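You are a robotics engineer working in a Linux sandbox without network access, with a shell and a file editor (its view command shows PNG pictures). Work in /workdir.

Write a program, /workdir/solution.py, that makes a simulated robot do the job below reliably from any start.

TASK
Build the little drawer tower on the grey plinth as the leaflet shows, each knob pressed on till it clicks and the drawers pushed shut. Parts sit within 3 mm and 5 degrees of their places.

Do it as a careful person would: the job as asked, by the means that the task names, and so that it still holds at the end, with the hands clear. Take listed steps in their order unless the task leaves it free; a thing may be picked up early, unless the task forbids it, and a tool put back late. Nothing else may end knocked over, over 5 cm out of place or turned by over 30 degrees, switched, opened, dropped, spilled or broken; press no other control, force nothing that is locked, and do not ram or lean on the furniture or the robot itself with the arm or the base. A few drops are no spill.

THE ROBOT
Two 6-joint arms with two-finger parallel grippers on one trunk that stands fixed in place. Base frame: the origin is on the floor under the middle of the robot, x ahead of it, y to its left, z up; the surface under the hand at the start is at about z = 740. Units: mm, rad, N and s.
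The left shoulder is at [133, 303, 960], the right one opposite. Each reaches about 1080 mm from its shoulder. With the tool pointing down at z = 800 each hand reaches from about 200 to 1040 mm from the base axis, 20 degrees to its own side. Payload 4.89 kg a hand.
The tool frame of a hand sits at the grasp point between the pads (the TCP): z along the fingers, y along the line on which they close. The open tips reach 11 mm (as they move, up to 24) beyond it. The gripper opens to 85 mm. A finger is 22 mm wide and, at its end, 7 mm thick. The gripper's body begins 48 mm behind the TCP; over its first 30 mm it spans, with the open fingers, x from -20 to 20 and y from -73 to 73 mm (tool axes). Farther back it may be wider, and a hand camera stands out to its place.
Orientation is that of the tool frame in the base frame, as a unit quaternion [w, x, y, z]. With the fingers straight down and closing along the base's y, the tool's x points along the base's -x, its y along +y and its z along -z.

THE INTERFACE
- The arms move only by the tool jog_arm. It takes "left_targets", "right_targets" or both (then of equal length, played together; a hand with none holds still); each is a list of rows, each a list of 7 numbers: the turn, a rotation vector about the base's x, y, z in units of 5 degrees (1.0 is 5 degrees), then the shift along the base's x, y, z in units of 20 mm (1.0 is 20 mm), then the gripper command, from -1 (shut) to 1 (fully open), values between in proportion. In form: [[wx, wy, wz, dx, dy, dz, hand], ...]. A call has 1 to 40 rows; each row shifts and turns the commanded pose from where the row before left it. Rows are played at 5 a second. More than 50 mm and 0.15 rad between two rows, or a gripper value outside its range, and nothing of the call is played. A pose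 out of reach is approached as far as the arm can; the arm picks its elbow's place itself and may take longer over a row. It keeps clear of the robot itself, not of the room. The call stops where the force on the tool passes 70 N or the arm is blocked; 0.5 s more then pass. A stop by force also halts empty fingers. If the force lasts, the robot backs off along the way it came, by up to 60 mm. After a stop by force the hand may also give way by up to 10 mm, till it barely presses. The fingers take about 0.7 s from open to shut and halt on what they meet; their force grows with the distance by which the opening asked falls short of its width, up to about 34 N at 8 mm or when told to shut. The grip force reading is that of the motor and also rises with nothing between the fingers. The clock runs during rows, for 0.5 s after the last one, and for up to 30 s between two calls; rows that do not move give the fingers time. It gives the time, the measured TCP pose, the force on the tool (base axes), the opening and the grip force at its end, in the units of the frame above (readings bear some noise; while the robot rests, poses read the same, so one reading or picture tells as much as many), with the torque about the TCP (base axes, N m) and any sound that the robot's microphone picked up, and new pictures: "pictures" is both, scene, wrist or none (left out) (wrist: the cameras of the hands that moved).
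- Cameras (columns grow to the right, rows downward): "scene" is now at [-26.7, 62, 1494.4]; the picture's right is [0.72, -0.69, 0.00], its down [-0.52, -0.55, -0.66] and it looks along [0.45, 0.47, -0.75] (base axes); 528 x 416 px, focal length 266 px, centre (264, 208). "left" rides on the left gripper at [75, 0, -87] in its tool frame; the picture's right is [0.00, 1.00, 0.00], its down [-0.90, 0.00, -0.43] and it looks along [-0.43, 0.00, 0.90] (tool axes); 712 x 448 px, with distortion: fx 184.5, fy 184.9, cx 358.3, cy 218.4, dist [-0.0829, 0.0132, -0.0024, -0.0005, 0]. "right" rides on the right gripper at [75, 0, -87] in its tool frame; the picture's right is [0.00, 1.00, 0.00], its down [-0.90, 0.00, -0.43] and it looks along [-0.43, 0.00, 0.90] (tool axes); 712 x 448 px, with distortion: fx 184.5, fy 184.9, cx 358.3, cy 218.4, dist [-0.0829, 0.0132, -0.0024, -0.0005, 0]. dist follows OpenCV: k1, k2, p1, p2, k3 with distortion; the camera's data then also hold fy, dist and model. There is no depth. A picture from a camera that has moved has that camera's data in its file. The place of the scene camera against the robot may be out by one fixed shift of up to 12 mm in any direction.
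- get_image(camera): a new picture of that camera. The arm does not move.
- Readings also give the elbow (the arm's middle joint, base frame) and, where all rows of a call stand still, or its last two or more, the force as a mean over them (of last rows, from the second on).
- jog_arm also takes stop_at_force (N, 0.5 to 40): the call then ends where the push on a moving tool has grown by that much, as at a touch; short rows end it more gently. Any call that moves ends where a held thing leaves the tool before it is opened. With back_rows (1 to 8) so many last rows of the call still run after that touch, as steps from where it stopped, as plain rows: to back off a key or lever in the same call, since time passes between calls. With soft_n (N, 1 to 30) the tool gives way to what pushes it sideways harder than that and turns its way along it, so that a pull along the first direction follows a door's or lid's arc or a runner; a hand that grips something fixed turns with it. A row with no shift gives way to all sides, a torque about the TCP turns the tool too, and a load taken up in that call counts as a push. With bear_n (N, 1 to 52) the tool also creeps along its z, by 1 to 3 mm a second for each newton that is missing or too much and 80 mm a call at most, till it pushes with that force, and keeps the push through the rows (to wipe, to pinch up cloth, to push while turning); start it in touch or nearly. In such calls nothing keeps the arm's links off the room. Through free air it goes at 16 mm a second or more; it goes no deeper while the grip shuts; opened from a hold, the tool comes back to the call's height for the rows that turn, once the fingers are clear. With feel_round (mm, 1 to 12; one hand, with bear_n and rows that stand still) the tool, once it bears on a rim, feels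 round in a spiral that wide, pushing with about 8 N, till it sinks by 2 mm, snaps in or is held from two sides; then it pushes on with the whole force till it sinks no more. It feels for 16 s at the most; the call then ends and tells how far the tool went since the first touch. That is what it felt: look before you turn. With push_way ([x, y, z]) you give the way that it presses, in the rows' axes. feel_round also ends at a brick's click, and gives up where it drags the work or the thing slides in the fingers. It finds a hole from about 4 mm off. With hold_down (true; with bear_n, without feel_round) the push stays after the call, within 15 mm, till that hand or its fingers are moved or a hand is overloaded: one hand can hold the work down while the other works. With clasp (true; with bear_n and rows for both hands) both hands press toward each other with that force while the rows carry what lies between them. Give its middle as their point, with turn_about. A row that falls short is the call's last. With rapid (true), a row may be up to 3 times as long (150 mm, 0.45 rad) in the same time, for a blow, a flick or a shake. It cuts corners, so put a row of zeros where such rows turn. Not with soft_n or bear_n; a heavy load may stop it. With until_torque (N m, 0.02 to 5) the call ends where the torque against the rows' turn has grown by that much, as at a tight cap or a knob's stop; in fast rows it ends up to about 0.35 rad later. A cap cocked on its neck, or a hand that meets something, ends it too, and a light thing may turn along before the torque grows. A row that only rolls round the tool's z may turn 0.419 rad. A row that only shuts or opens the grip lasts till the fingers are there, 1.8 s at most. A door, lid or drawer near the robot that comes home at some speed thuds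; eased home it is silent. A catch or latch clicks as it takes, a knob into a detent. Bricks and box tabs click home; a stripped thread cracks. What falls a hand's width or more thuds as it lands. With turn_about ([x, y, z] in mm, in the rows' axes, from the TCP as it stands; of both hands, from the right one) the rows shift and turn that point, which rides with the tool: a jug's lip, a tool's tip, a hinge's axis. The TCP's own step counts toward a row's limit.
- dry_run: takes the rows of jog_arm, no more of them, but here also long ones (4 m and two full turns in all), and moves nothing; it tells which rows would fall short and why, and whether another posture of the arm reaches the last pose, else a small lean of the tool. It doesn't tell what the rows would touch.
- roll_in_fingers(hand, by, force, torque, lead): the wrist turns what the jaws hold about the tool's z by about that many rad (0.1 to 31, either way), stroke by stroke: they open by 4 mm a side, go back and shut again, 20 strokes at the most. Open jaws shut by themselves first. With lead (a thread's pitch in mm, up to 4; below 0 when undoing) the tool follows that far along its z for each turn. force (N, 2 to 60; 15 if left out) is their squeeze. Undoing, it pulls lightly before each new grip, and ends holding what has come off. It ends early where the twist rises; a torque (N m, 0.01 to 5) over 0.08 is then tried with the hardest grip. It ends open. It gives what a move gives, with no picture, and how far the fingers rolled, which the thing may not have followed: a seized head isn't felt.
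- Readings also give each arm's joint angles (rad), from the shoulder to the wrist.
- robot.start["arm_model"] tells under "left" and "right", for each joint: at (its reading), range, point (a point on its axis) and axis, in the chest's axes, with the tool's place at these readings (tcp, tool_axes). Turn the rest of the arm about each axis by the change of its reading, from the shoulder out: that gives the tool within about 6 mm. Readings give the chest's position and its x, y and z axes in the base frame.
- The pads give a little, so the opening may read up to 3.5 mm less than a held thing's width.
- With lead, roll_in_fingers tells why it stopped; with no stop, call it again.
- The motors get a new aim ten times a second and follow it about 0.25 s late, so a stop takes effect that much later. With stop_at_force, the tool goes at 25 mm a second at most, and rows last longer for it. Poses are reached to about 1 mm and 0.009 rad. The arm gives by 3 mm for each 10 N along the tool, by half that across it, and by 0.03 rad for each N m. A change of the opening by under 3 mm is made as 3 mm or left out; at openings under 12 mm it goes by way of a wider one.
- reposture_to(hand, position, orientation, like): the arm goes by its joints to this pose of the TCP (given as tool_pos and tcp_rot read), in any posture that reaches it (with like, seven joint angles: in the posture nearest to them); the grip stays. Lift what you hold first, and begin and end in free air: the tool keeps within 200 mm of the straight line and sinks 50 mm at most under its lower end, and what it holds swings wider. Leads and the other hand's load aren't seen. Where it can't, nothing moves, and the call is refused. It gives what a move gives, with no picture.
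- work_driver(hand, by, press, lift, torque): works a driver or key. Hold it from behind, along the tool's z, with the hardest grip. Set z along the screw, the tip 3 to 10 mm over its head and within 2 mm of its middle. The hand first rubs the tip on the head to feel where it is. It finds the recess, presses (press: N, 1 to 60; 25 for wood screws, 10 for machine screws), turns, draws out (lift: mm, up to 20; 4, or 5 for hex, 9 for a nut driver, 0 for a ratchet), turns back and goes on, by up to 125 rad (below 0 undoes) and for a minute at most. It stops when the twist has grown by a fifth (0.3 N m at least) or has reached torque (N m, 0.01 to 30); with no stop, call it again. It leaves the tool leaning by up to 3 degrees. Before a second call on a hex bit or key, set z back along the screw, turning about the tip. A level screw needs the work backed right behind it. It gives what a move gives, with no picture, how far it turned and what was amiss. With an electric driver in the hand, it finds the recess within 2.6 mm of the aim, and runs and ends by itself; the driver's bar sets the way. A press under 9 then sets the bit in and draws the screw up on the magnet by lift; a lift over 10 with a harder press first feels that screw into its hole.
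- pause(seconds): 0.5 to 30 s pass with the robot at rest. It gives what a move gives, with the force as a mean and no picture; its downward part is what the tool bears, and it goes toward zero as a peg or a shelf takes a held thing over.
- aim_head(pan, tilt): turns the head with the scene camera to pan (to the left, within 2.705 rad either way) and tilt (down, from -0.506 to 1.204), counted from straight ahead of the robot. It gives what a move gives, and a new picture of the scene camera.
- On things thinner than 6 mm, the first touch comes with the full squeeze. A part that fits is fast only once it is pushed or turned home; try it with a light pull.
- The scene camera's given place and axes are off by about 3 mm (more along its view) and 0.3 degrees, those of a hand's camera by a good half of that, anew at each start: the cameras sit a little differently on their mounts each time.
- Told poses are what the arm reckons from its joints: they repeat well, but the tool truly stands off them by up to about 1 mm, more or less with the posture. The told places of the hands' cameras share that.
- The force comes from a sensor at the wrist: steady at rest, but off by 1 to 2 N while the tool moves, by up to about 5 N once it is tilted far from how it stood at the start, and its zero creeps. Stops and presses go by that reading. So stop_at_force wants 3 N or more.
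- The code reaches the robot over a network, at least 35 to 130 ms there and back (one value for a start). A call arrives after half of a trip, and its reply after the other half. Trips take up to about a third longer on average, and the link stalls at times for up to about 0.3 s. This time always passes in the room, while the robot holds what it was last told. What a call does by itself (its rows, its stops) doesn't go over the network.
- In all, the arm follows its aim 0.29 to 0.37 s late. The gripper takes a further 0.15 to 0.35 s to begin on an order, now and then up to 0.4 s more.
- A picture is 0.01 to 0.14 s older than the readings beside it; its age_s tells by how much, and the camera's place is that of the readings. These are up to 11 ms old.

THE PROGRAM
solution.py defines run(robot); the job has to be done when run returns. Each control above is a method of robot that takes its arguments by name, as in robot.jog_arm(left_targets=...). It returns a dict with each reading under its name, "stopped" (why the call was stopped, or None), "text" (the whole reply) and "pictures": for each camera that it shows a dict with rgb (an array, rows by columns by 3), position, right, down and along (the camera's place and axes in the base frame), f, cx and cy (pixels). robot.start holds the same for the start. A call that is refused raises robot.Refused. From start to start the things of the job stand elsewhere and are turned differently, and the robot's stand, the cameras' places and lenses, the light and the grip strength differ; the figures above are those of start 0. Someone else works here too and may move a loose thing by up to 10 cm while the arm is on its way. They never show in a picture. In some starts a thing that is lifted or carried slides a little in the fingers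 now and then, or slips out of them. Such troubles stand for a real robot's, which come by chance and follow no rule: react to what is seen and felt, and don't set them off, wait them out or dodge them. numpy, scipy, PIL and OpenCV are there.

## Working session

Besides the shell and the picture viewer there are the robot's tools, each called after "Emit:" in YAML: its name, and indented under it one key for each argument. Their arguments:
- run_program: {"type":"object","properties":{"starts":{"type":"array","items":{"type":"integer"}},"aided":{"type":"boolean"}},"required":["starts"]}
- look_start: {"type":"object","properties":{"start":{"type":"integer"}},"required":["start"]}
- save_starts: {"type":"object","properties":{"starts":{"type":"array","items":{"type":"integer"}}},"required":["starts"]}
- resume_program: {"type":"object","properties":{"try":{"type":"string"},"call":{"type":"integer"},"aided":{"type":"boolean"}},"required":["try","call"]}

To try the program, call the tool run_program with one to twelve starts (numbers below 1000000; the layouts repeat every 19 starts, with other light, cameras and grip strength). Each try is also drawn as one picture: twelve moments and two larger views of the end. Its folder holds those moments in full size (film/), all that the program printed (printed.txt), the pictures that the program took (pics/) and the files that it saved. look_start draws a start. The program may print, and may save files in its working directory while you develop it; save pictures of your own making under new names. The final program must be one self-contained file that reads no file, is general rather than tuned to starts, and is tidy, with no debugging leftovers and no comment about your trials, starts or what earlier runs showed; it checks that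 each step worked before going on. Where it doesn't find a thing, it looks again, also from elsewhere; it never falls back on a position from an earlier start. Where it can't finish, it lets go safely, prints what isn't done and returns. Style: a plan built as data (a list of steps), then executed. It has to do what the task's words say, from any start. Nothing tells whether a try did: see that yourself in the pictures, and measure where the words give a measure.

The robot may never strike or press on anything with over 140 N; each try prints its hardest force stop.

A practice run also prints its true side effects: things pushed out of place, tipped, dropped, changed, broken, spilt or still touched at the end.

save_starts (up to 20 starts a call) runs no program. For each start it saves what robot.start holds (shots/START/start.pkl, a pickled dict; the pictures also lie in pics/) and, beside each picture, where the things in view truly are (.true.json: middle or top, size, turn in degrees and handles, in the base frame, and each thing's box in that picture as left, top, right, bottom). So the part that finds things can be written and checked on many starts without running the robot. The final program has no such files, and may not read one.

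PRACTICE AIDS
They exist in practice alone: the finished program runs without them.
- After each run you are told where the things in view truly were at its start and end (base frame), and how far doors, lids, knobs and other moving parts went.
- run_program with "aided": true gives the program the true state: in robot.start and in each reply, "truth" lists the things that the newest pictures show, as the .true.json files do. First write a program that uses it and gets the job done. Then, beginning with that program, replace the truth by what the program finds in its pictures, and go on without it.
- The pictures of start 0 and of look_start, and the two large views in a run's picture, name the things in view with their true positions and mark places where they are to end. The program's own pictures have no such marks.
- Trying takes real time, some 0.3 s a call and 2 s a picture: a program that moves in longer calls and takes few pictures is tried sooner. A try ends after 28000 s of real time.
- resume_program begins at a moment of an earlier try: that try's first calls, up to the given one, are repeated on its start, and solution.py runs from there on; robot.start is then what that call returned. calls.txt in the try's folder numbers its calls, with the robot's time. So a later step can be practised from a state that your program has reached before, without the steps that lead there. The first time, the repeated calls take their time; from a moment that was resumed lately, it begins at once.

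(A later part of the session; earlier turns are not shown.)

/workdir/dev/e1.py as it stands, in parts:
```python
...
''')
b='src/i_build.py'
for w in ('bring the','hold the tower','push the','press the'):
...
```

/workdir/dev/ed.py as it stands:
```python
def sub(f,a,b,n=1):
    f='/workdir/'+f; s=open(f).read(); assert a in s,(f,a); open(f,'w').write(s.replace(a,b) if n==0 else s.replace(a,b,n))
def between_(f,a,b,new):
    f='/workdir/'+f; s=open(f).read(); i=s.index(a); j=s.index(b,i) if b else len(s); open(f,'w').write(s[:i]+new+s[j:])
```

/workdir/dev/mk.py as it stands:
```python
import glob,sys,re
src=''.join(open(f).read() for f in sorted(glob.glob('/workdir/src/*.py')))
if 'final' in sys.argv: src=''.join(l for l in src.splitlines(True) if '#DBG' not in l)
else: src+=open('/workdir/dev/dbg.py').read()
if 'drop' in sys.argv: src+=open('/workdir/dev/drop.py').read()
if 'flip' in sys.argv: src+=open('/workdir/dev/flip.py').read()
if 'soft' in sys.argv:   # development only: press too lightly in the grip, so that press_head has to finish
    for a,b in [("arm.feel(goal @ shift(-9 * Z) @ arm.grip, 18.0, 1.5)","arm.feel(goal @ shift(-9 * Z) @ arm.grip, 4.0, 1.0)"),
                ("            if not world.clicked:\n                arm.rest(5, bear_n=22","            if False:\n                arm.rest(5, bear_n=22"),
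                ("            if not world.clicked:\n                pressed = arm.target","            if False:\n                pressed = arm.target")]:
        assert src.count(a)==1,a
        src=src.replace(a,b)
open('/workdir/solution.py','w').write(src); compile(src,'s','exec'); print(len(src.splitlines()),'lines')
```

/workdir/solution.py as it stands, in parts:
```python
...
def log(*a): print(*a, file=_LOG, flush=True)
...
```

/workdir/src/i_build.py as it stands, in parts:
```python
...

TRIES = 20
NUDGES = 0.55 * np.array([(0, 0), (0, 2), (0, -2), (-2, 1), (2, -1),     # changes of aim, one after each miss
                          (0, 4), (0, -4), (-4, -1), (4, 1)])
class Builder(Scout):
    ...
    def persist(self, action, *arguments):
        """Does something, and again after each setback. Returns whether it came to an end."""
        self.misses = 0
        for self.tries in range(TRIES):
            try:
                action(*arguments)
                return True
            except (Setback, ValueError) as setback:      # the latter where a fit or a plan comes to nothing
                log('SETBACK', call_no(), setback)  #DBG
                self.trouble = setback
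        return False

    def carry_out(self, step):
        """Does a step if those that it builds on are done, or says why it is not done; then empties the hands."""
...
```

```bash
cd /workdir; grep -n "SETBACK\|^STEP\|site\|find tower\|slid \|refound\|stopover" runs/039_start233/log.txt | cut -c1-260 | sed -n '12,60p'; sort -n /tmp/b0.txt /tmp/b1.txt | cut -c1-150
```

```text
173:STEP press on knob 1 0 pink drawer # 184
193:STEP press on knob 2 1 teal drawer # 212
203:SETBACK 223 the tower is not where it was
207:   find tower 0.14 0.49 (14.9 -7.4 -10.4|-2.6 -2.1 -1.0) (-8.2 99.0 -0.2|0.5 -0.2 2.7)
208:SETBACK 229 there is no way to bring the knob 2 to the tower
212:   find tower 0.54 0.54 (0.3 -2.1 0.5|-0.0 -0.2 0.1) (0.3 -2.0 0.5|-0.0 -0.2 0.1)
215:site (11.3 -119.5 0.0|0.0 0.0 0.0) {'sites': np.int64(227), 'least': np.float64(7.153690274940405), 'parts': [('pink drawer', 0.8), ('top', 0.0), ('knob 2', 3.4), ('teal drawer', 0.4), ('purple drawer', 0.4), ('knob 3', 3.4)]}
218:   slid 6.8 [-2.6  1.4  4.8]
219:   find tower 0.18 0.48 (6.5 -0.3 -0.9|2.7 1.2 2.8) (-18.0 109.2 3.2|-0.9 -2.4 7.0)
222:  refound knob 2 (411.3 523.2 746.2|2.3 -3.9 0.0) 
223:SETBACK 259 there is no way to bring the knob 2 to the tower
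224:   find tower 0.42 0.43 (1.4 0.8 3.6|-0.9 -2.8 0.4) (1.6 1.1 3.6|-0.8 -3.0 -0.2)
226:  refound knob 2 (443.6 441.9 744.6|0.8 -2.5 0.0) 
227:site (-42.9 -78.5 0.0|0.0 0.0 0.0) {'sites': np.int64(363), 'least': np.float64(7.174350491776455), 'parts': [('pink drawer', 0.9), ('knob 2', 3.5), ('top', 0.0), ('teal drawer', 0.5), ('purple drawer', 0.5), ('knob 3', 3.4)]}
230:   slid 3.2 [ 1.8  4.9 11. ]
231:   find tower 0.53 0.53 (6.5 7.1 -1.0|-0.2 -0.3 0.1) (6.4 7.8 -1.1|0.1 -0.2 0.0)
234:  refound knob 2 (443.2 441.8 743.9|2.7 1.1 -0.7) 
238:SETBACK 294 the fingers did not get hold of the knob 2
239:   find tower 0.47 0.47 (-0.5 1.9 1.1|0.1 0.1 -0.5) (-0.5 1.3 0.9|-0.1 0.1 -0.4)
243:  refound knob 2 (409.5 522.7 744.1|-1.9 0.2 -0.0) 
244:  refound knob 3 (443.3 440.2 744.8|-0.8 -1.1 0.4) 
245:  stopover ('left', np.float64(6.2), '(367.9 364.8 744.0|0.0 0.0 167.5)')
256:SETBACK 323 the fingers did not get hold of the knob 2
259:  refound knob 2 (369.5 362.7 741.4|0.1 -0.1 0.2) 
270:SETBACK 343 the tower is not where it was
274:   find tower 0.43 0.43 (0.3 1.5 1.8|0.0 -0.1 -0.2) (0.4 1.5 1.8|0.0 -0.1 -0.2)
279:SETBACK 353 the right hand was stopped on its way
284:   find tower 0.41 0.41 (4.5 3.0 0.4|-0.2 -0.2 6.2) (4.7 4.3 0.2|0.1 -0.2 6.1)
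289:SETBACK 361 the tower is not where it was
293:   find tower 0.43 0.43 (0.5 1.0 1.6|-0.0 -0.2 -0.2) (0.5 1.1 1.6|0.0 -0.2 -0.2)
299:SETBACK 369 the tower is not where it was
303:   find tower 0.44 0.44 (-0.7 -0.6 1.8|-0.2 -0.0 0.2) (-0.7 -0.5 1.8|-0.1 -0.0 0.2)
308:SETBACK 377 the tower is not where it was
312:   find tower 0.42 0.42 (0.3 0.5 1.6|-0.1 -0.0 -0.2) (0.3 0.6 1.6|-0.0 -0.0 -0.2)
336:SETBACK 407 the knob 2 is not in its place
337:   find tower 0.52 0.52 (1.9 -5.2 0.6|-0.0 -0.4 -1.0) (1.9 -5.2 0.6|0.0 -0.4 -1.0)
343:  refound knob 2 (444.9 443.2 744.8|1.4 -3.2 -0.5) 
344:  refound knob 3 NO
373:SETBACK 466 the knob 2 is not in its place
374:   find tower 0.55 0.55 (0.3 -3.8 0.2|-0.1 -0.2 0.8) (0.3 -3.8 0.2|-0.1 -0.2 0.7)
375:  refound knob 3 NO
376:  refound knob 2 NO
377:SETBACK 492 the knob 2 is not to be seen
378:   find tower 0.53 0.53 (0.0 0.9 1.0|0.1 -0.2 0.2) (-0.4 -0.4 0.9|-0.3 -0.0 0.2)
379:  refound knob 3 NO
380:  refound knob 2 NO
381:SETBACK 516 the knob 2 is not to be seen
382:   find tower 0.52 0.52 (-0.3 0.6 1.3|0.2 -0.0 0.2) (-0.2 0.6 1.3|0.2 -0.0 0.2)
383:  refound knob 3 NO
0 10 (-70.9 -54.5 0.0|0.0 0.0 -36.0) 7.4 [] 38.8
0 2 (-55.9 -8.4 0.0|0.0 0.0 -48.0) 8.9 [] 67.4
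0 4 (38.4 -80.8 0.0|0.0 0.0 0.0) 9.6 [] 65.9
1 10 (0.0 -0.0 0.0|0.0 0.0 0.0) 0.0 [] 8.2
1 2 (0.0 0.0 0.0|0.0 0.0 72.0) 8.1 [] 34.7
1 4 (0.0 0.0 0.0|0.0 0.0 0.0) 1.3 [] 8.9
2 10 (0.0 0.0 0.0|0.0 0.0 0.0) 0.0 [] 8.8
2 2 (0.0 -0.0 0.0|0.0 0.0 0.0) 1.1 [] 8.0
2 4 (0.0 0.0 0.0|0.0 0.0 0.0) 1.4 [] 8.6
3 10 (0.0 0.0 0.0|0.0 0.0 0.0) 0.0 [] 6.9
3 2 (23.0 32.7 0.0|0.0 0.0 24.0) 6.0 [] 13.2
3 4 (25.2 31.0 0.0|0.0 0.0 12.0) 5.9 [] 8.7
4 10 (32.4 23.5 0.0|0.0 0.0 -24.0) 7.1 [] 20.7
4 2 (30.0 26.5 0.0|0.0 0.0 -24.0) 8.2 [] 34.6
4 4 (0.0 0.0 0.0|0.0 0.0 0.0) 5.6 [] 4.8
5 10 (0.0 0.0 0.0|0.0 0.0 0.0) 0.5 [] 5.2
5 2 (-7.5 -39.3 0.0|0.0 0.0 -12.0) 8.3 [] 38.1
5 4 (39.9 2.1 0.0|0.0 0.0 12.0) 7.1 [] 9.8
6 10 (0.0 0.0 0.0|0.0 0.0 0.0) 0.0 [] 9.5
6 2 (-0.0 0.0 0.0|0.0 0.0 -24.0) 5.4 [] 13.5
6 4 (0.0 0.0 0.0|0.0 0.0 0.0) 1.0 [] 9.2
7 10 (0.0 0.0 0.0|0.0 0.0 -24.0) 4.5 [] 11.8
7 2 (0.0 -0.0 0.0|0.0 0.0 0.0) 2.8 [] 9.1
7 4 (0.0 0.0 0.0|0.0 0.0 -12.0) 5.7 [] 8.0
8 10 (-0.0 0.0 0.0|0.0 0.0 0.0) 0.0 [] 9.2
8 2 (0.0 0.0 0.0|0.0 0.0 0.0) 1.1 [] 11.6
8 4 (0.0 0.0 0.0|0.0 0.0 0.0) 1.1 [] 7.2
9 10 (74.1 50.1 0.0|0.0 0.0 12.0) 7.6 [] 30.1
9 2 (22.9 51.7 0.0|0.0 0.0 24.0) 7.9 [] 24.3
9 4 (106.2 55.8 0.0|0.0 0.0 0.0) 8.9 [] 53.3
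10 10 (0.0 0.0 0.0|0.0 0.0 0.0) 0.0 [] 10.0
10 2 (0.0 0.0 0.0|0.0 0.0 0.0) 1.0 [] 10.3
10 4 (0.0 0.0 0.0|0.0 0.0 0.0) 1.3 [] 11.1
11 10 (0.0 0.0 0.0|0.0 0.0 0.0) 0.0 [] 7.9
11 2 (0.0 0.0 0.0|0.0 0.0 0.0) 1.1 [] 9.5
11 4 (0.0 0.0 0.0|0.0 0.0 0.0) 1.1 [] 9.7
12 10 (0.0 0.0 0.0|0.0 0.0 0.0) 0.0 [] 7.7
12 2 (0.0 0.0 0.0|0.0 0.0 0.0) 1.4 [] 6.7
12 4 (0.0 -0.0 0.0|0.0 0.0 0.0) 1.4 [] 5.5
13 10 (0.0 0.0 0.0|0.0 0.0 0.0) 0.0 [] 7.8
13 2 (0.0 0.0 0.0|0.0 0.0 0.0) 1.1 [] 9.0
13 4 (0.0 0.0 0.0|0.0 0.0 0.0) 1.1 [] 7.5
14 10 (0.0 0.0 0.0|0.0 0.0 0.0) 0.1 [] 6.5
14 2 (0.0 0.0 0.0|0.0 0.0 -12.0) 5.5 [] 9.9
14 4 (0.0 0.0 0.0|0.0 0.0 0.0) 1.1 [] 6.6
15 10 (0.0 0.0 0.0|0.0 0.0 0.0) 0.0 [] 10.0
15 2 (0.0 0.0 0.0|0.0 0.0 0.0) 1.4 [] 11.0
15 4 (0.0 0.0 0.0|0.0 0.0 0.0) 1.1 [] 10.9
16 10 (3.7 -39.8 0.0|0.0 0.0 -24.0) 5.9 [] 16.7
16 2 (0.0 0.0 0.0|0.0 0.0 24.0) 8.0 [] 52.0
16 4 (18.3 -35.6 0.0|0.0 0.0 0.0) 7.9 [] 33.0
17 10 (0.0 0.0 0.0|0.0 0.0 0.0) 0.7 [] 5.5
17 2 (0.0 0.0 0.0|0.0 0.0 0.0) 3.1 [] 8.5
17 4 (0.0 0.0 0.0|0.0 0.0 0.0) 1.7 [] 4.7
18 10 (0.0 0.0 0.0|0.0 0.0 0.0) 0.0 [] 6.9
18 2 (0.0 0.0 0.0|0.0 0.0 0.0) 1.1 [] 8.7
18 4 (0.0 0.0 0.0|0.0 0.0 0.0) 1.3 [] 7.4
```

```bash
cd /workdir; python - <<'E'
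import glob,collections
c=collections.Counter()
for f in sorted(glob.glob('runs/0[23]*/log.txt')):
    if f<'runs/025' : continue
    n=0
    for l in list(open(f))+['STEP']:
        if l.startswith('STEP'):
            if n>=5: print(f,n,step[:40].strip(),'FAILED' if open(f.replace('log','printed')).read().strip() else 'ok')
            n=0; step=l
        elif l.startswith('SETBACK') and 'did not go into' not in l: n+=1
E
cd dev; cat > e2.py <<'E'
from ed import *
b='src/i_build.py'
sub(b,"TRIES = 20\n","TRIES, MISHAPS = 20, 11                               # for each step: all setbacks, and those that are not misses\n")
sub(b,'''                self.trouble = setback
        return False''','''                self.trouble = setback
            if self.tries - self.misses >= MISHAPS - 1:
                break
        return False''')
E
python e2.py; cd ..; python dev/mk.py final; awk 'length>120' solution.py; python dev/unused.py; grep -n "DBG\|log(\|show(\|open(" solution.py; head -30 solution.py
```

```text
runs/027_start69/log.txt 14 STEP press on knob 3 2 purple drawer # 2 FAILED
runs/028_start41/log.txt 14 STEP slide in purple drawer 2 top # 221 FAILED
runs/028_start42/log.txt 8 STEP press on knob 2 1 teal drawer # 304 FAILED
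runs/028_start47/log.txt 14 STEP stack top 3 frame 3 # 85 FAILED
runs/028_start50/log.txt 14 STEP push shut pink drawer 0 pink drawer FAILED
runs/028_start50/log.txt 14 STEP press on knob 1 0 pink drawer # 358 FAILED
runs/028_start50/log.txt 6 STEP push shut pink drawer 0 pink drawer FAILED
runs/032_start16/log.txt 20 STEP press on knob 1 0 pink drawer # 221 FAILED
runs/032_start16/log.txt 20 STEP press on knob 3 2 purple drawer # 7 FAILED
runs/035_start1/log.txt 11 STEP push shut teal drawer 1 teal drawer FAILED
runs/035_start2/log.txt 22 STEP slide in pink drawer 0 top # 177 FAILED
runs/035_start2/log.txt 11 STEP push shut pink drawer 0 pink drawer FAILED
runs/035_start2/log.txt 11 STEP slide in purple drawer 2 top # 225 FAILED
runs/035_start2/log.txt 11 STEP push shut purple drawer 2 purple dr FAILED
runs/035_start2/log.txt 11 STEP press on knob 1 0 pink drawer # 225 FAILED
runs/035_start2/log.txt 11 STEP press on knob 2 1 teal drawer # 225 FAILED
runs/035_start2/log.txt 11 STEP press on knob 3 2 purple drawer # 2 FAILED
runs/035_start2/log.txt 11 STEP push shut teal drawer 1 teal drawer FAILED
runs/035_start2/log.txt 11 STEP push shut pink drawer 0 pink drawer FAILED
runs/035_start2/log.txt 22 STEP push shut purple drawer 2 purple dr FAILED
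runs/035_start3/log.txt 14 STEP slide in pink drawer 0 top # 200 FAILED
runs/035_start3/log.txt 11 STEP slide in purple drawer 2 top # 399 FAILED
runs/035_start4/log.txt 11 STEP stack frame 3 1 frame 2 # 49 FAILED
runs/035_start6/log.txt 11 STEP slide in teal drawer 1 top # 141 FAILED
runs/035_start7/log.txt 11 STEP stack top 3 frame 3 # 95 FAILED
runs/036_start2/log.txt 11 STEP slide in teal drawer 1 top # 131 FAILED
runs/036_start2/log.txt 11 STEP slide in purple drawer 2 top # 294 FAILED
runs/036_start2/log.txt 11 STEP press on knob 1 0 pink drawer # 567 FAILED
runs/036_start3/log.txt 11 STEP press on knob 3 2 purple drawer # 4 FAILED
runs/036_start8/log.txt 11 STEP stack top 3 frame 3 # 86 FAILED
runs/036_start9/log.txt 11 STEP push shut purple drawer 2 purple dr FAILED
runs/036_start9/log.txt 11 STEP press on knob 3 2 purple drawer # 4 FAILED
runs/036_start9/log.txt 11 STEP push shut purple drawer 2 purple dr FAILED
runs/038_start233/log.txt 20 STEP press on knob 2 1 teal drawer # 214 FAILED
runs/038_start233/log.txt 20 STEP press on knob 3 2 purple drawer # 1 FAILED
runs/039_start233/log.txt 20 STEP press on knob 2 1 teal drawer # 212 FAILED
runs/039_start233/log.txt 20 STEP press on knob 3 2 purple drawer # 6 FAILED
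runs/039_start233/log.txt 20 STEP push shut teal drawer 1 teal drawer FAILED
2190 lines
unused def run
unused in evidence {'layer'}
425:        level = 600 * np.log(cv2.GaussianBlur(self.rgb, (0, 0), 0.7) + 35)
706:            shade = np.log(view.sample(view.project(carry(T, spots)), view.hsv)[:, 2] + 8)
708:            votes += 0.3 * len(spots) / len(mouth) * math.log(np.clip(uneven / 0.075, 0.5, 2))
724:            stud, left, right = np.log(view.sample(view.project(shown), view.smooth) + 20)
"""Builds the little drawer tower on the grey plinth as the leaflet shows.

The parts are found by matching their edges in the hand cameras' pictures. make_plan lays the job out as a list of
steps, and Builder carries them out: it picks arms, grips and paths, checks each step and, if need be, does it again.
Lengths are in mm; poses are 4 x 4 matrices in the robot's base frame unless a name says otherwise.
"""
import contextlib
import functools
import itertools
import math
import re
from collections import namedtuple

import cv2
import numpy as np
from scipy.sparse.csgraph import dijkstra
from scipy.spatial import Delaunay
from scipy.spatial.transform import Rotation

# ---------------------------------------------------------------- poses

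X, Y, Z = np.eye(3)
CHANCE = np.random.default_rng(0)


def unit(v):
    return v / np.maximum(np.linalg.norm(v, axis=-1, keepdims=True), 1e-9)


def first(pair):
```

```bash
cd /workdir; sed -i 's/^TRIES, MISHAPS = 20, 11 /TRIES, MISHAPS = 20, 9  /' src/i_build.py; python dev/mk.py final; grep -n -A2 "^TRIES" solution.py; cp -r src dev/src_bak_040; md5sum solution.py
```

```text
2190 lines
1860:TRIES, MISHAPS = 20, 9                                # for each step: all setbacks, and those that are not misses
1861-NUDGES = 0.55 * np.array([(0, 0), (0, 2), (0, -2), (-2, 1), (2, -1),     # changes of aim, one after each miss
1862-                          (0, 4), (0, -4), (-4, -1), (4, 1)])
17077a69ce216811c5bf2152ed9200d3  solution.py
```

Emit:
run_program:
  starts: [240,241,242,243,244,245]

```text
start 240: the program ran to its end; ended at 596 s after 278 calls; force stops 0; side effects: none; picture: runs/040_start240/film.png
truly, at the start (base frame, mm): grey plinth middle [868.0, 97.0, 748.0], turned -28.0 degrees; tower frame middle [877.0, 364.0, 770.0], turned -137.0 degrees; little pink drawer middle [676.0, 17.0, 803.0], turned -136.0 degrees; tower frame middle [989.0, 467.0, 770.0], turned -137.0 degrees; little teal drawer middle [735.0, -44.0, 803.0], turned -136.0 degrees; tower frame middle [979.0, 252.0, 770.0], turned -137.0 degrees; little purple drawer middle [618.0, 79.0, 803.0], turned -136.0 degrees; tower top middle [1091.0, 355.0, 757.0], turned -137.0 degrees; drawer knob middle [552.0, -4.0, 752.0], turned 44.0 degrees; drawer knob middle [620.0, -33.0, 752.0], turned 89.0 degrees; drawer knob middle [612.0, -117.0, 753.0], turned 153.0 degrees; drawer tray middle [647.0, -10.0, 745.0], turned -136.0 degrees
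truly, at the end (base frame, mm): grey plinth middle [872.0, 99.0, 748.0], turned -39.0 degrees; tower frame middle [873.0, 99.0, 776.0], turned -39.0 degrees; little pink drawer middle [870.0, 97.0, 773.0], turned -39.0 degrees; tower frame middle [873.0, 100.0, 822.0], turned -39.0 degrees; little teal drawer middle [870.0, 96.0, 819.0], turned -39.0 degrees; tower frame middle [873.0, 100.0, 868.0], turned -39.0 degrees; little purple drawer middle [870.0, 97.0, 865.0], turned -39.0 degrees; tower top middle [873.0, 100.0, 901.0], turned 141.0 degrees; drawer knob middle [831.0, 47.0, 819.0], turned 141.0 degrees

start 241: the program ran to its end; ended at 682 s after 290 calls; force stops 0; side effects: none; picture: runs/040_start241/film.png
truly, at the start (base frame, mm): grey plinth middle [814.0, 69.0, 748.0], turned 62.0 degrees; tower frame middle [890.0, 267.0, 770.0], turned -134.0 degrees; little pink drawer middle [654.0, -15.0, 803.0], turned -132.0 degrees; tower frame middle [997.0, 375.0, 770.0], turned -134.0 degrees; little teal drawer middle [803.0, -139.0, 799.0], turned 35.0 degrees; tower frame middle [999.0, 160.0, 770.0], turned -134.0 degrees; little purple drawer middle [590.0, 42.0, 803.0], turned -132.0 degrees; tower top middle [1105.0, 269.0, 757.0], turned -134.0 degrees; drawer knob middle [531.0, -46.0, 752.0], turned 48.0 degrees; drawer knob middle [517.0, -156.0, 748.0], turned 88.0 degrees; drawer knob middle [567.0, -201.0, 748.0], turned -92.0 degrees; drawer tray middle [627.0, -45.0, 745.0], turned -132.0 degrees
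truly, at the end (base frame, mm): grey plinth middle [818.0, 69.0, 748.0], turned 38.0 degrees; tower frame middle [819.0, 69.0, 776.0], turned -142.0 degrees; little pink drawer middle [816.0, 73.0, 773.0], turned -142.0 degrees; tower frame middle [819.0, 68.0, 868.0], turned -142.0 degrees; little teal drawer middle [817.0, 72.0, 819.0], turned -142.0 degrees; tower frame middle [819.0, 69.0, 822.0], turned -142.0 degrees; little purple drawer middle [817.0, 72.0, 865.0], turned -142.0 degrees; tower top middle [818.0, 69.0, 901.0], turned -142.0 degrees; drawer knob middle [778.0, 121.0, 865.0], turned -142.0 degrees; drawer knob middle [776.0, 122.0, 773.0], turned 38.0 degrees; drawer knob middle [778.0, 122.0, 819.0], turned -142.0 degrees

start 242: the program ran to its end; ended at 652 s after 284 calls; force stops 0; side effects: none; picture: runs/040_start242/film.png
truly, at the start (base frame, mm): grey plinth middle [834.0, 111.0, 748.0], turned 148.0 degrees; tower frame middle [890.0, 347.0, 770.0], turned -135.0 degrees; little pink drawer middle [676.0, 22.0, 803.0], turned -138.0 degrees; tower frame middle [998.0, 455.0, 770.0], turned -135.0 degrees; little teal drawer middle [706.0, -61.0, 803.0], turned -89.0 degrees; tower frame middle [998.0, 240.0, 770.0], turned -135.0 degrees; little purple drawer middle [618.0, 85.0, 803.0], turned -138.0 degrees; tower top middle [1105.0, 348.0, 757.0], turned -135.0 degrees; drawer knob middle [551.0, 3.0, 752.0], turned 42.0 degrees; drawer knob middle [577.0, -135.0, 748.0], turned 100.0 degrees; drawer knob middle [586.0, -19.0, 752.0], turned -128.0 degrees; drawer tray middle [646.0, -5.0, 745.0], turned -138.0 degrees
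truly, at the end (base frame, mm): grey plinth middle [837.0, 114.0, 748.0], turned 160.0 degrees; tower frame middle [838.0, 114.0, 776.0], turned -20.0 degrees; little pink drawer middle [836.0, 111.0, 773.0], turned -20.0 degrees; tower frame middle [838.0, 114.0, 822.0], turned -20.0 degrees; little teal drawer middle [836.0, 111.0, 819.0], turned -20.0 degrees; tower frame middle [838.0, 115.0, 868.0], turned -20.0 degrees; little purple drawer middle [836.0, 111.0, 865.0], turned -20.0 degrees; tower top middle [837.0, 114.0, 901.0], turned 160.0 degrees

start 243: the program ran to its end; ended at 753 s after 344 calls; force stops 0; side effects: none; picture: runs/040_start243/film.png
truly, at the start (base frame, mm): grey plinth middle [809.0, -4.0, 748.0], turned -119.0 degrees; tower frame middle [882.0, 221.0, 770.0], turned -138.0 degrees; little pink drawer middle [619.0, -74.0, 803.0], turned -135.0 degrees; tower frame middle [995.0, 323.0, 770.0], turned -138.0 degrees; little teal drawer middle [679.0, -134.0, 803.0], turned -135.0 degrees; tower frame middle [984.0, 108.0, 770.0], turned -138.0 degrees; little purple drawer middle [559.0, -14.0, 803.0], turned -135.0 degrees; tower top middle [1097.0, 210.0, 757.0], turned -138.0 degrees; drawer knob middle [495.0, -99.0, 752.0], turned 45.0 degrees; drawer knob middle [518.0, -223.0, 748.0], turned -133.0 degrees; drawer knob middle [573.0, -254.0, 750.0], turned 50.0 degrees; drawer tray middle [590.0, -103.0, 745.0], turned -135.0 degrees
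truly, at the end (base frame, mm): grey plinth middle [817.0, 32.0, 748.0], turned -118.0 degrees; tower frame middle [818.0, 31.0, 776.0], turned -118.0 degrees; little pink drawer middle [814.0, 33.0, 773.0], turned -118.0 degrees; tower frame middle [818.0, 31.0, 868.0], turned -118.0 degrees; little teal drawer middle [815.0, 33.0, 819.0], turned -118.0 degrees; tower frame middle [818.0, 31.0, 822.0], turned -118.0 degrees; little purple drawer middle [815.0, 33.0, 865.0], turned -118.0 degrees; tower top middle [817.0, 31.0, 901.0], turned -118.0 degrees; drawer knob middle [759.0, 62.0, 819.0], turned 62.0 degrees; drawer knob middle [759.0, 62.0, 773.0], turned 62.0 degrees; drawer knob middle [759.0, 62.0, 865.0], turned 62.0 degrees

start 244: the program ran to its end; ended at 660 s after 297 calls; force stops 0; side effects: none; picture: runs/040_start244/film.png
truly, at the start (base frame, mm): grey plinth middle [442.0, 582.0, 748.0], turned 165.0 degrees; tower frame middle [384.0, 782.0, 770.0], turned -93.0 degrees; little pink drawer middle [452.0, 393.0, 803.0], turned -102.0 degrees; tower frame middle [391.0, 933.0, 770.0], turned -93.0 degrees; little teal drawer middle [630.0, 279.0, 799.0], turned -105.0 degrees; tower frame middle [535.0, 774.0, 770.0], turned -93.0 degrees; little purple drawer middle [369.0, 411.0, 803.0], turned -102.0 degrees; tower top middle [543.0, 926.0, 757.0], turned -93.0 degrees; drawer knob middle [361.0, 305.0, 752.0], turned 78.0 degrees; drawer knob middle [455.0, 269.0, 752.0], turned 98.0 degrees; drawer knob middle [405.0, 265.0, 752.0], turned 177.0 degrees; drawer tray middle [443.0, 354.0, 745.0], turned -102.0 degrees; frame tray middle [463.0, 854.0, 745.0], turned -93.0 degrees
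truly, at the end (base frame, mm): grey plinth middle [608.0, 510.0, 748.0], turned 165.0 degrees; tower frame middle [608.0, 510.0, 822.0], turned -15.0 degrees; little pink drawer middle [608.0, 506.0, 773.0], turned -15.0 degrees; tower frame middle [608.0, 511.0, 868.0], turned -15.0 degrees; little teal drawer middle [607.0, 507.0, 819.0], turned -15.0 degrees; tower frame middle [608.0, 510.0, 776.0], turned -15.0 degrees; little purple drawer middle [607.0, 507.0, 865.0], turned -15.0 degrees; tower top middle [608.0, 510.0, 901.0], turned 165.0 degrees

start 245: the program ran to its end; ended at 1750 s after 610 calls; force stops 0; side effects: none; picture: runs/040_start245/film.png
truly, at the start (base frame, mm): grey plinth middle [790.0, 111.0, 748.0], turned -22.0 degrees; tower frame middle [886.0, 300.0, 770.0], turned -135.0 degrees; little pink drawer middle [669.0, -28.0, 803.0], turned -134.0 degrees; tower frame middle [994.0, 408.0, 770.0], turned -135.0 degrees; little teal drawer middle [730.0, -87.0, 803.0], turned -134.0 degrees; tower frame middle [994.0, 193.0, 770.0], turned -135.0 degrees; little purple drawer middle [608.0, 31.0, 803.0], turned -134.0 degrees; tower top middle [1101.0, 300.0, 757.0], turned -135.0 degrees; drawer knob middle [545.0, -54.0, 752.0], turned 46.0 degrees; drawer knob middle [601.0, -136.0, 752.0], turned -37.0 degrees; drawer knob middle [649.0, -119.0, 752.0], turned 143.0 degrees; drawer tray middle [641.0, -57.0, 745.0], turned -134.0 degrees; frame tray middle [994.0, 300.0, 745.0], turned -135.0 degrees
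truly, at the end (base frame, mm): grey plinth middle [833.0, 123.0, 748.0], turned -10.0 degrees; tower frame middle [833.0, 123.0, 776.0], turned -10.0 degrees; tower frame middle [833.0, 123.0, 822.0], turned -10.0 degrees; tower frame middle [833.0, 124.0, 868.0], turned -10.0 degrees; tower top middle [833.0, 123.0, 901.0], turned 170.0 degrees; drawer knob middle [983.0, -104.0, 748.0], turned 66.0 degrees
Not done: press on the knob 2, as the knob 2 is not to be seen.
```

```bash
cd /workdir; cat dev/ends.py; python dev/ends.py '040_*'; cp pics/a.png pics/ends.png; python - <<'E'
import cv2,numpy as np,glob
fs=sorted(glob.glob('/workdir/runs/040_start245/film/*.png')); print([f.split('/')[-1] for f in fs])
ps=sorted(glob.glob('/workdir/runs/040_start245/pics/*.png')); print([p.split('/')[-1][:-4] for p in ps])
E
awk '{t=$2; if (t-p>12) printf "%s:%d ", $1, t-p; p=t}' runs/040_start245/calls.txt
```

```text
import sys,glob,cv2,numpy as np,os
ims=[]
for d in sorted(glob.glob('/workdir/runs/'+sys.argv[1])):
    ps=sorted(glob.glob(d+'/pics/*.png'),key=lambda p:int(os.path.basename(p).split('_')[0]))
    im=cv2.imread(ps[-1]); im=cv2.resize(im[0:300,156:556],(360,270)); cv2.putText(im,d.split('start')[-1],(5,25),0,.8,(0,0,255),2); ims.append(im)
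while len(ims)%4: ims.append(ims[0]*0)
cv2.imwrite('/workdir/pics/a.png',np.vstack([np.hstack(ims[i:i+4]) for i in range(0,len(ims),4)]))
['00_0s.png', '01_43s.png', '02_115s.png', '03_167s.png', '04_240s.png', '05_390s.png', '06_542s.png', '07_850s.png', '08_1000s.png', '09_1211s.png', '10_1501s.png', '11_1750s.png']
['000_left', '000_right', '000_scene', '006_left', '009_left', '011_left', '015_right', '018_right', '022_right', '025_right', '027_right', '030_right', '037_left', '039_left', '042_left', '046_left', '051_left', '054_left', '056_left', '059_left', '067_left', '070_left', '074_left', '077_left', '079_left', '081_left', '088_left', '091_left', '095_left', '097_left', '100_left', '102_left', '109_left', '111_left', '116_left', '118_left', '120_left', '122_left', '129_left', '134_right', '139_right', '141_right', '144_right', '146_right', '153_right', '155_right', '162_right', '164_right', '171_right', '174_right', '177_right', '181_right', '185_right', '188_right', '191_right', '193_right', '199_right', '206_right', '210_right', '212_right', '215_right', '217_right', '223_right', '225_right', '231_right', '234_right', '236_right', '238_right', '240_right', '246_right', '248_right', '252_right', '255_right', '258_right', '263_right', '267_right', '271_right', '273_right', '275_right', '277_right', '284_right', '286_right', '290_right', '292_right', '295_right', '301_right', '304_right', '308_right', '310_right', '312_right', '314_right', '321_right', '323_right', '327_right', '329_right', '332_right', '338_right', '340_right', '344_right', '346_right', '348_right', '356_right', '362_right', '367_right', '372_right', '374_right', '376_right', '382_right', '390_right', '394_right', '398_right', '401_left', '403_left', '405_left', '410_right', '417_right', '419_right',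 '421_right', '424_right', '426_right', '428_right', '432_left', '434_left', '439_right', '443_left', '445_left', '447_left', '449_left', '452_left', '456_right', '458_right', '460_right', '462_right', '464_right', '469_left', '473_right', '475_right', '477_right', '479_right', '482_right', '484_right', '488_left', '490_left', '492_left', '496_right', '499_right', '503_left', '505_left', '507_left', '509_left', '513_right', '516_right', '518_right', '520_right', '522_right', '524_right', '526_right', '528_right', '530_right', '532_right', '536_left', '539_left', '544_right', '546_right', '548_right', '550_right', '552_right', '554_right', '556_right', '559_right', '561_right', '563_right', '565_right', '567_right', '569_right', '571_right', '573_right', '575_right', '577_right', '579_right', '582_right', '584_right', '588_left', '590_left', '592_left', '594_left', '599_right', '601_right', '603_right', '605_right', '607_right', '609_right', '611_right', '615_left', '617_left', '622_right', '624_right', '626_right', '630_left', '633_right', '637_right', '639_right', '642_right', '648_right', '654_right', '659_right', '664_right', '666_right', '668_right']
15:12 32:18 147:17 156:20 360:15 429:16 461:16 473:12 479:16 490:15 508:12 514:15 526:12 542:17 554:13 572:20 
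```

View /workdir/pics/ends.png

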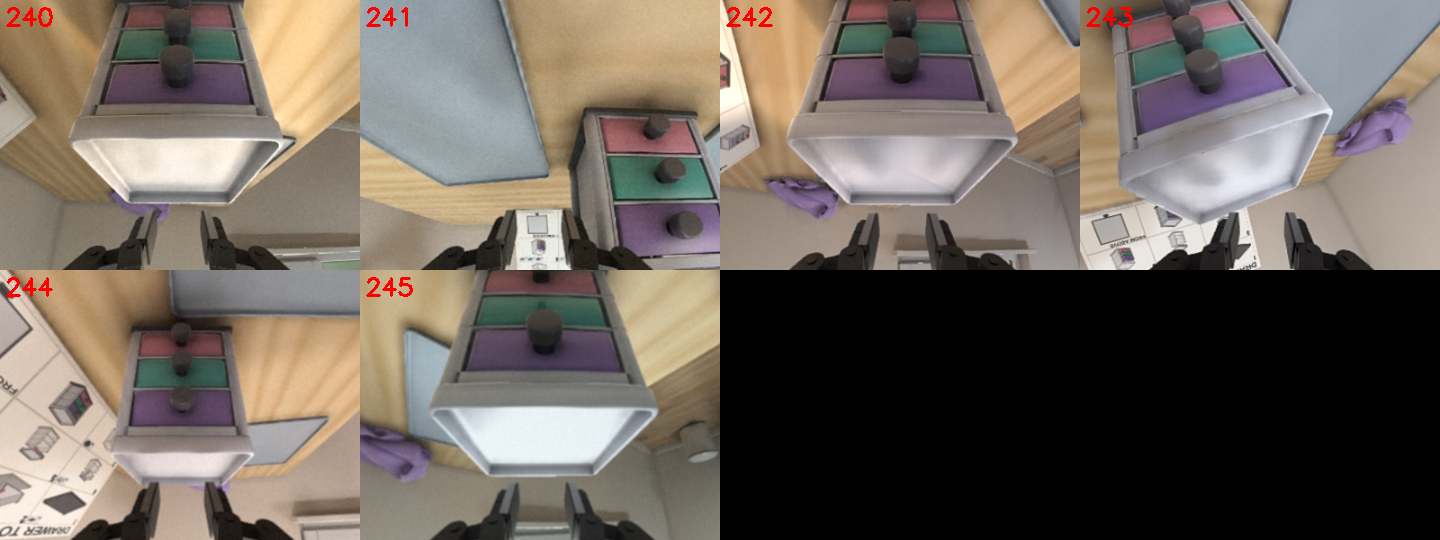

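View /workdir/runs/040_start245/film.png

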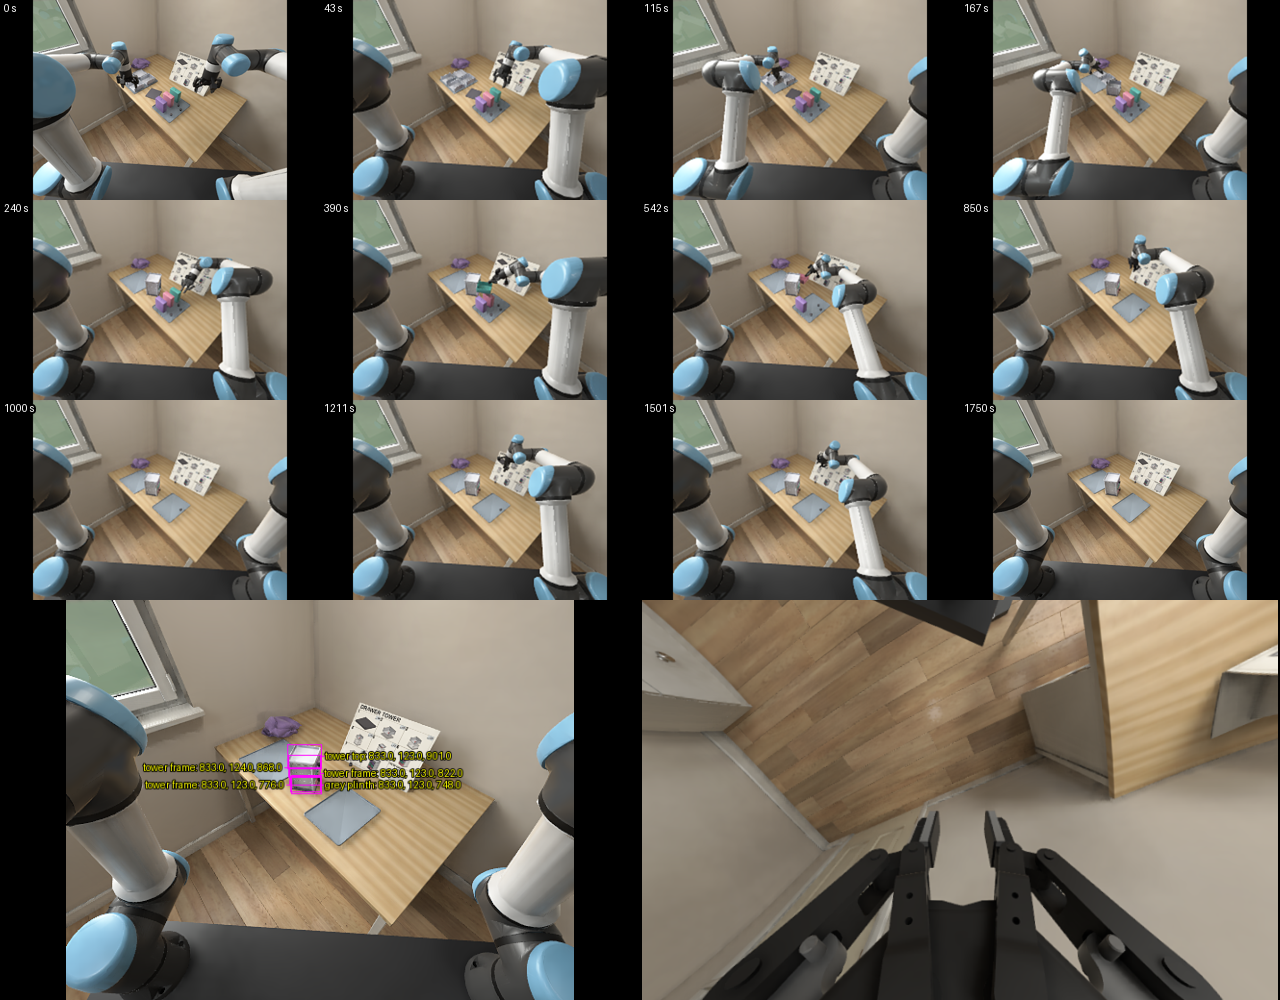

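```bash
cd /workdir; python - <<'E'
import cv2,numpy as np
ims=[]
for n in (374,376,382,390,394,398,410,417,419):
    im=cv2.imread(f'/workdir/runs/040_start245/pics/{n}_right.png'); cv2.putText(im,str(n),(5,25),0,.8,(0,0,255),2); ims.append(cv2.resize(im,(534,336)))
cv2.imwrite('/workdir/pics/lost.png',np.vstack([np.hstack(ims[i:i+3]) for i in range(0,9,3)]))
E
md5sum solution.py
```

```text
17077a69ce216811c5bf2152ed9200d3  solution.py
```

Emit:
run_program:
  starts: [246,247,248,249]

```text
start 246: the program ran to its end; ended at 730 s after 307 calls; force stops 0; side effects: none; picture: runs/041_start246/film.png
truly, at the start (base frame, mm): grey plinth middle [845.0, 77.0, 748.0], turned -136.0 degrees; tower frame middle [891.0, 309.0, 770.0], turned -137.0 degrees; little pink drawer middle [654.0, -32.0, 803.0], turned -134.0 degrees; tower frame middle [1003.0, 413.0, 770.0], turned -137.0 degrees; little teal drawer middle [763.0, -197.0, 799.0], turned -148.0 degrees; tower frame middle [995.0, 198.0, 770.0], turned -137.0 degrees; little purple drawer middle [592.0, 27.0, 803.0], turned -134.0 degrees; tower top middle [1106.0, 301.0, 757.0], turned -137.0 degrees; drawer knob middle [530.0, -59.0, 752.0], turned 46.0 degrees; drawer knob middle [674.0, -135.0, 752.0], turned -147.0 degrees; drawer knob middle [646.0, -162.0, 752.0], turned -143.0 degrees; drawer tray middle [626.0, -61.0, 745.0], turned -134.0 degrees
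truly, at the end (base frame, mm): grey plinth middle [853.0, 73.0, 748.0], turned -137.0 degrees; tower frame middle [854.0, 72.0, 776.0], turned -137.0 degrees; little pink drawer middle [851.0, 75.0, 773.0], turned -137.0 degrees; tower frame middle [854.0, 72.0, 868.0], turned -137.0 degrees; little teal drawer middle [852.0, 75.0, 819.0], turned -137.0 degrees; tower frame middle [854.0, 72.0, 822.0], turned -137.0 degrees; little purple drawer middle [851.0, 74.0, 865.0], turned -136.0 degrees; tower top middle [854.0, 72.0, 901.0], turned -137.0 degrees; drawer knob middle [808.0, 121.0, 819.0], turned 43.0 degrees; drawer knob middle [808.0, 120.0, 865.0], turned 44.0 degrees; drawer knob middle [807.0, 121.0, 773.0], turned 43.0 degrees

start 247: the program ran to its end; ended at 661 s after 292 calls; force stops 0; side effects: none; picture: runs/041_start247/film.png
truly, at the start (base frame, mm): grey plinth middle [540.0, 587.0, 748.0], turned 32.0 degrees; tower frame middle [357.0, 790.0, 770.0], turned -95.0 degrees; little pink drawer middle [467.0, 392.0, 803.0], turned -98.0 degrees; tower frame middle [371.0, 941.0, 770.0], turned -95.0 degrees; little teal drawer middle [551.0, 381.0, 803.0], turned -98.0 degrees; tower frame middle [508.0, 776.0, 770.0], turned -95.0 degrees; little purple drawer middle [382.0, 404.0, 803.0], turned -98.0 degrees; tower top middle [522.0, 927.0, 757.0], turned -95.0 degrees; drawer knob middle [383.0, 298.0, 752.0], turned 82.0 degrees; drawer knob middle [479.0, 253.0, 752.0], turned -51.0 degrees; drawer knob middle [463.0, 311.0, 752.0], turned 75.0 degrees; frame tray middle [440.0, 859.0, 745.0], turned -95.0 degrees
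truly, at the end (base frame, mm): grey plinth middle [542.0, 558.0, 748.0], turned 8.0 degrees; tower frame middle [542.0, 559.0, 822.0], turned 8.0 degrees; little pink drawer middle [542.0, 555.0, 773.0], turned 9.0 degrees; tower frame middle [542.0, 559.0, 868.0], turned 8.0 degrees; little teal drawer middle [542.0, 556.0, 819.0], turned 8.0 degrees; tower frame middle [542.0, 559.0, 776.0], turned 8.0 degrees; little purple drawer middle [543.0, 556.0, 865.0], turned 8.0 degrees; tower top middle [542.0, 559.0, 901.0], turned -172.0 degrees; drawer knob middle [552.0, 493.0, 773.0], turned -172.0 degrees; drawer knob middle [552.0, 493.0, 819.0], turned -172.0 degrees; drawer knob middle [552.0, 494.0, 865.0], turned 9.0 degrees

start 248: the program ran to its end; ended at 724 s after 335 calls; force stops 0; side effects: none; picture: runs/041_start248/film.png
truly, at the start (base frame, mm): grey plinth middle [533.0, 166.0, 748.0], turned 139.0 degrees; tower frame middle [434.0, 372.0, 770.0], turned -91.0 degrees; little pink drawer middle [440.0, -15.0, 803.0], turned -90.0 degrees; tower frame middle [436.0, 524.0, 770.0], turned -91.0 degrees; little teal drawer middle [525.0, -15.0, 803.0], turned -90.0 degrees; tower frame middle [586.0, 370.0, 770.0], turned -91.0 degrees; little purple drawer middle [355.0, -15.0, 803.0], turned -90.0 degrees; tower top middle [588.0, 522.0, 757.0], turned -91.0 degrees; drawer knob middle [370.0, -120.0, 752.0], turned 90.0 degrees; drawer knob middle [533.0, -102.0, 752.0], turned -23.0 degrees; drawer knob middle [494.0, -174.0, 750.0], turned -33.0 degrees; drawer tray middle [440.0, -55.0, 745.0], turned -90.0 degrees; frame tray middle [511.0, 447.0, 745.0], turned -91.0 degrees; leaflet middle [886.0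, 99.0, 873.0], turned -101.0 degrees
truly, at the end (base frame, mm): grey plinth middle [529.0, 160.0, 748.0], turned 139.0 degrees; tower frame middle [529.0, 159.0, 822.0], turned 139.0 degrees; little pink drawer middle [531.0, 162.0, 773.0], turned 139.0 degrees; tower frame middle [529.0, 159.0, 868.0], turned 139.0 degrees; little teal drawer middle [532.0, 161.0, 819.0], turned 139.0 degrees; tower frame middle [529.0, 159.0, 776.0], turned 139.0 degrees; little purple drawer middle [531.0, 161.0, 865.0], turned 139.0 degrees; tower top middle [529.0, 159.0, 901.0], turned 139.0 degrees; drawer knob middle [572.0, 210.0, 773.0], turned -41.0 degrees; drawer knob middle [572.0, 209.0, 865.0], turned 139.0 degrees; drawer knob middle [573.0, 209.0, 819.0], turned 139.0 degrees

start 249: the program ran to its end; ended at 631 s after 292 calls; force stops 0; side effects: none; picture: runs/041_start249/film.png
truly, at the start (base frame, mm): grey plinth middle [779.0, 71.0, 748.0], turned -135.0 degrees; tower frame middle [862.0, 306.0, 770.0], turned -140.0 degrees; little pink drawer middle [604.0, 23.0, 803.0], turned -134.0 degrees; tower frame middle [978.0, 405.0, 770.0], turned -140.0 degrees; little teal drawer middle [716.0, -172.0, 799.0], turned -103.0 degrees; tower frame middle [961.0, 190.0, 770.0], turned -140.0 degrees; little purple drawer middle [543.0, 82.0, 803.0], turned -134.0 degrees; tower top middle [1077.0, 289.0, 757.0], turned -140.0 degrees; drawer knob middle [481.0, -5.0, 752.0], turned 46.0 degrees; drawer knob middle [580.0, -141.0, 752.0], turned 73.0 degrees; drawer knob middle [607.0, -71.0, 752.0], turned 124.0 degrees; drawer tray middle [577.0, -6.0, 745.0], turned -134.0 degrees
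truly, at the end (base frame, mm): grey plinth middle [782.0, 70.0, 748.0], turned -147.0 degrees; tower frame middle [783.0, 70.0, 776.0], turned -147.0 degrees; little pink drawer middle [781.0, 73.0, 773.0], turned -147.0 degrees; tower frame middle [783.0, 69.0, 868.0], turned -147.0 degrees; little teal drawer middle [781.0, 73.0, 819.0], turned -147.0 degrees; tower frame middle [783.0, 70.0, 822.0], turned -147.0 degrees; little purple drawer middle [781.0, 72.0, 865.0], turned -147.0 degrees; tower top middle [782.0, 70.0, 901.0], turned -147.0 degrees; drawer knob middle [746.0, 126.0, 773.0], turned 33.0 degrees; drawer knob middle [746.0, 125.0, 865.0], turned -147.0 degrees; drawer knob middle [747.0, 126.0, 819.0], turned -147.0 degrees
```

View /workdir/pics/lost.png

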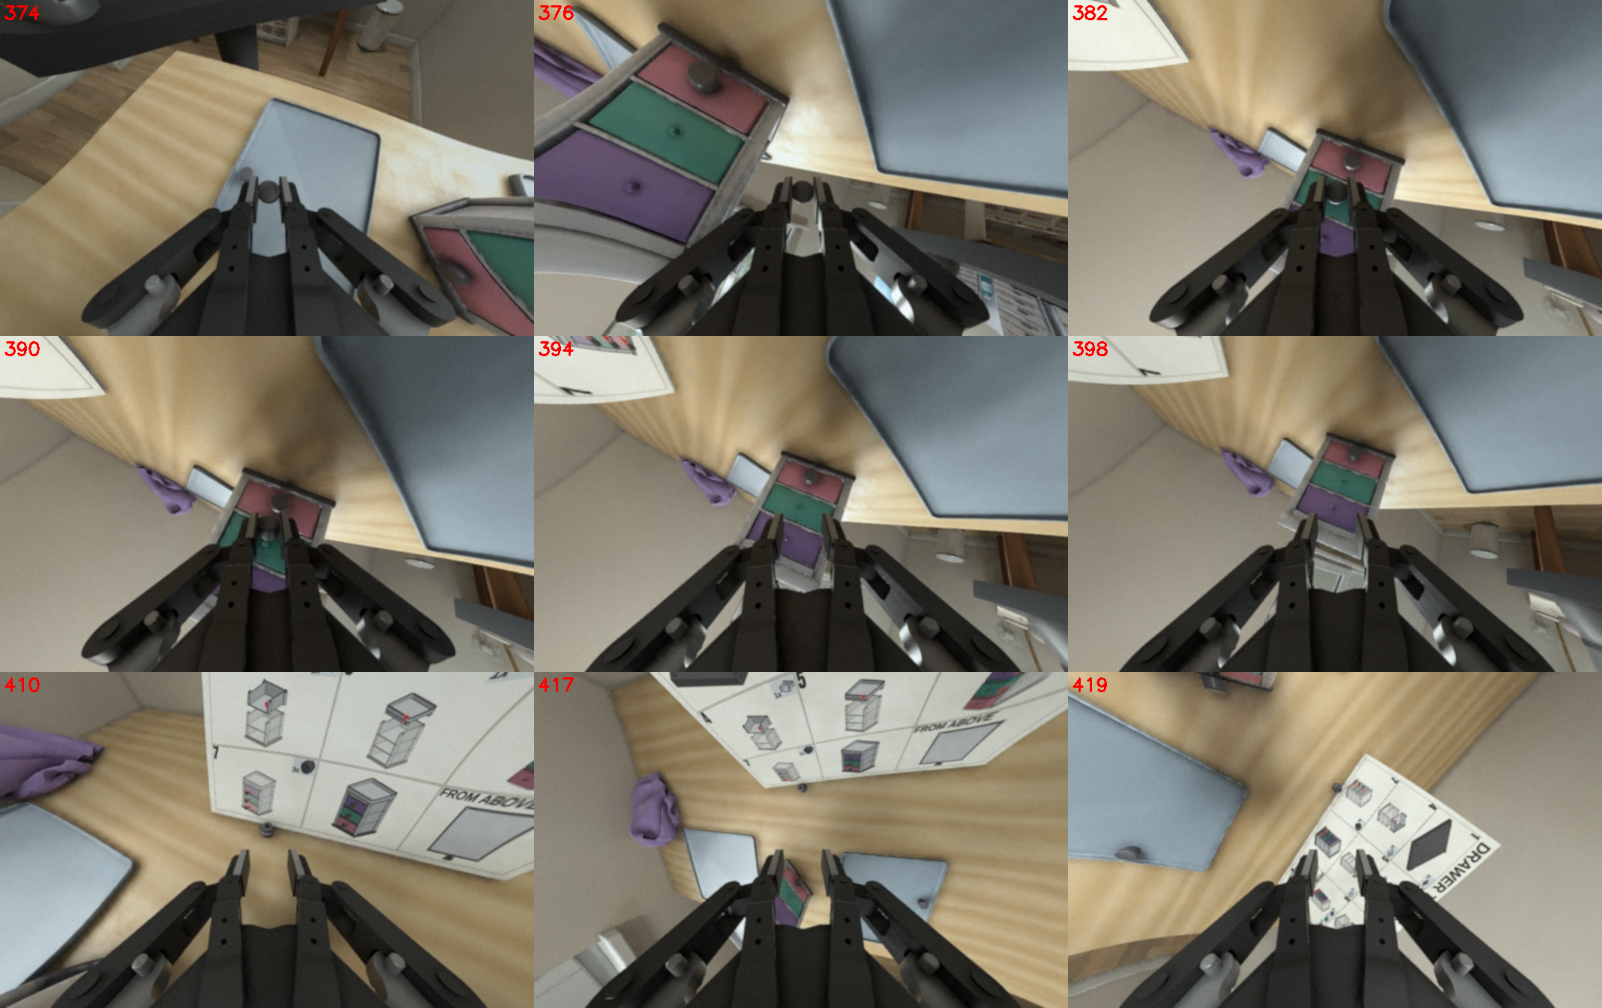

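```bash
cd /workdir; md5sum solution.py runs/040_start240/solution.py runs/041_start249/solution.py; wc -c runs/04[01]_*/printed.txt; grep -nc "DBG\|open(\|pickle\|truth" solution.py
```

```text
17077a69ce216811c5bf2152ed9200d3  solution.py
17077a69ce216811c5bf2152ed9200d3  runs/040_start240/solution.py
17077a69ce216811c5bf2152ed9200d3  runs/041_start249/solution.py
 0 runs/040_start240/printed.txt
 0 runs/040_start241/printed.txt
 0 runs/040_start242/printed.txt
 0 runs/040_start243/printed.txt
 0 runs/040_start244/printed.txt
64 runs/040_start245/printed.txt
 0 runs/041_start246/printed.txt
 0 runs/041_start247/printed.txt
 0 runs/041_start248/printed.txt
 0 runs/041_start249/printed.txt
64 total
0
```

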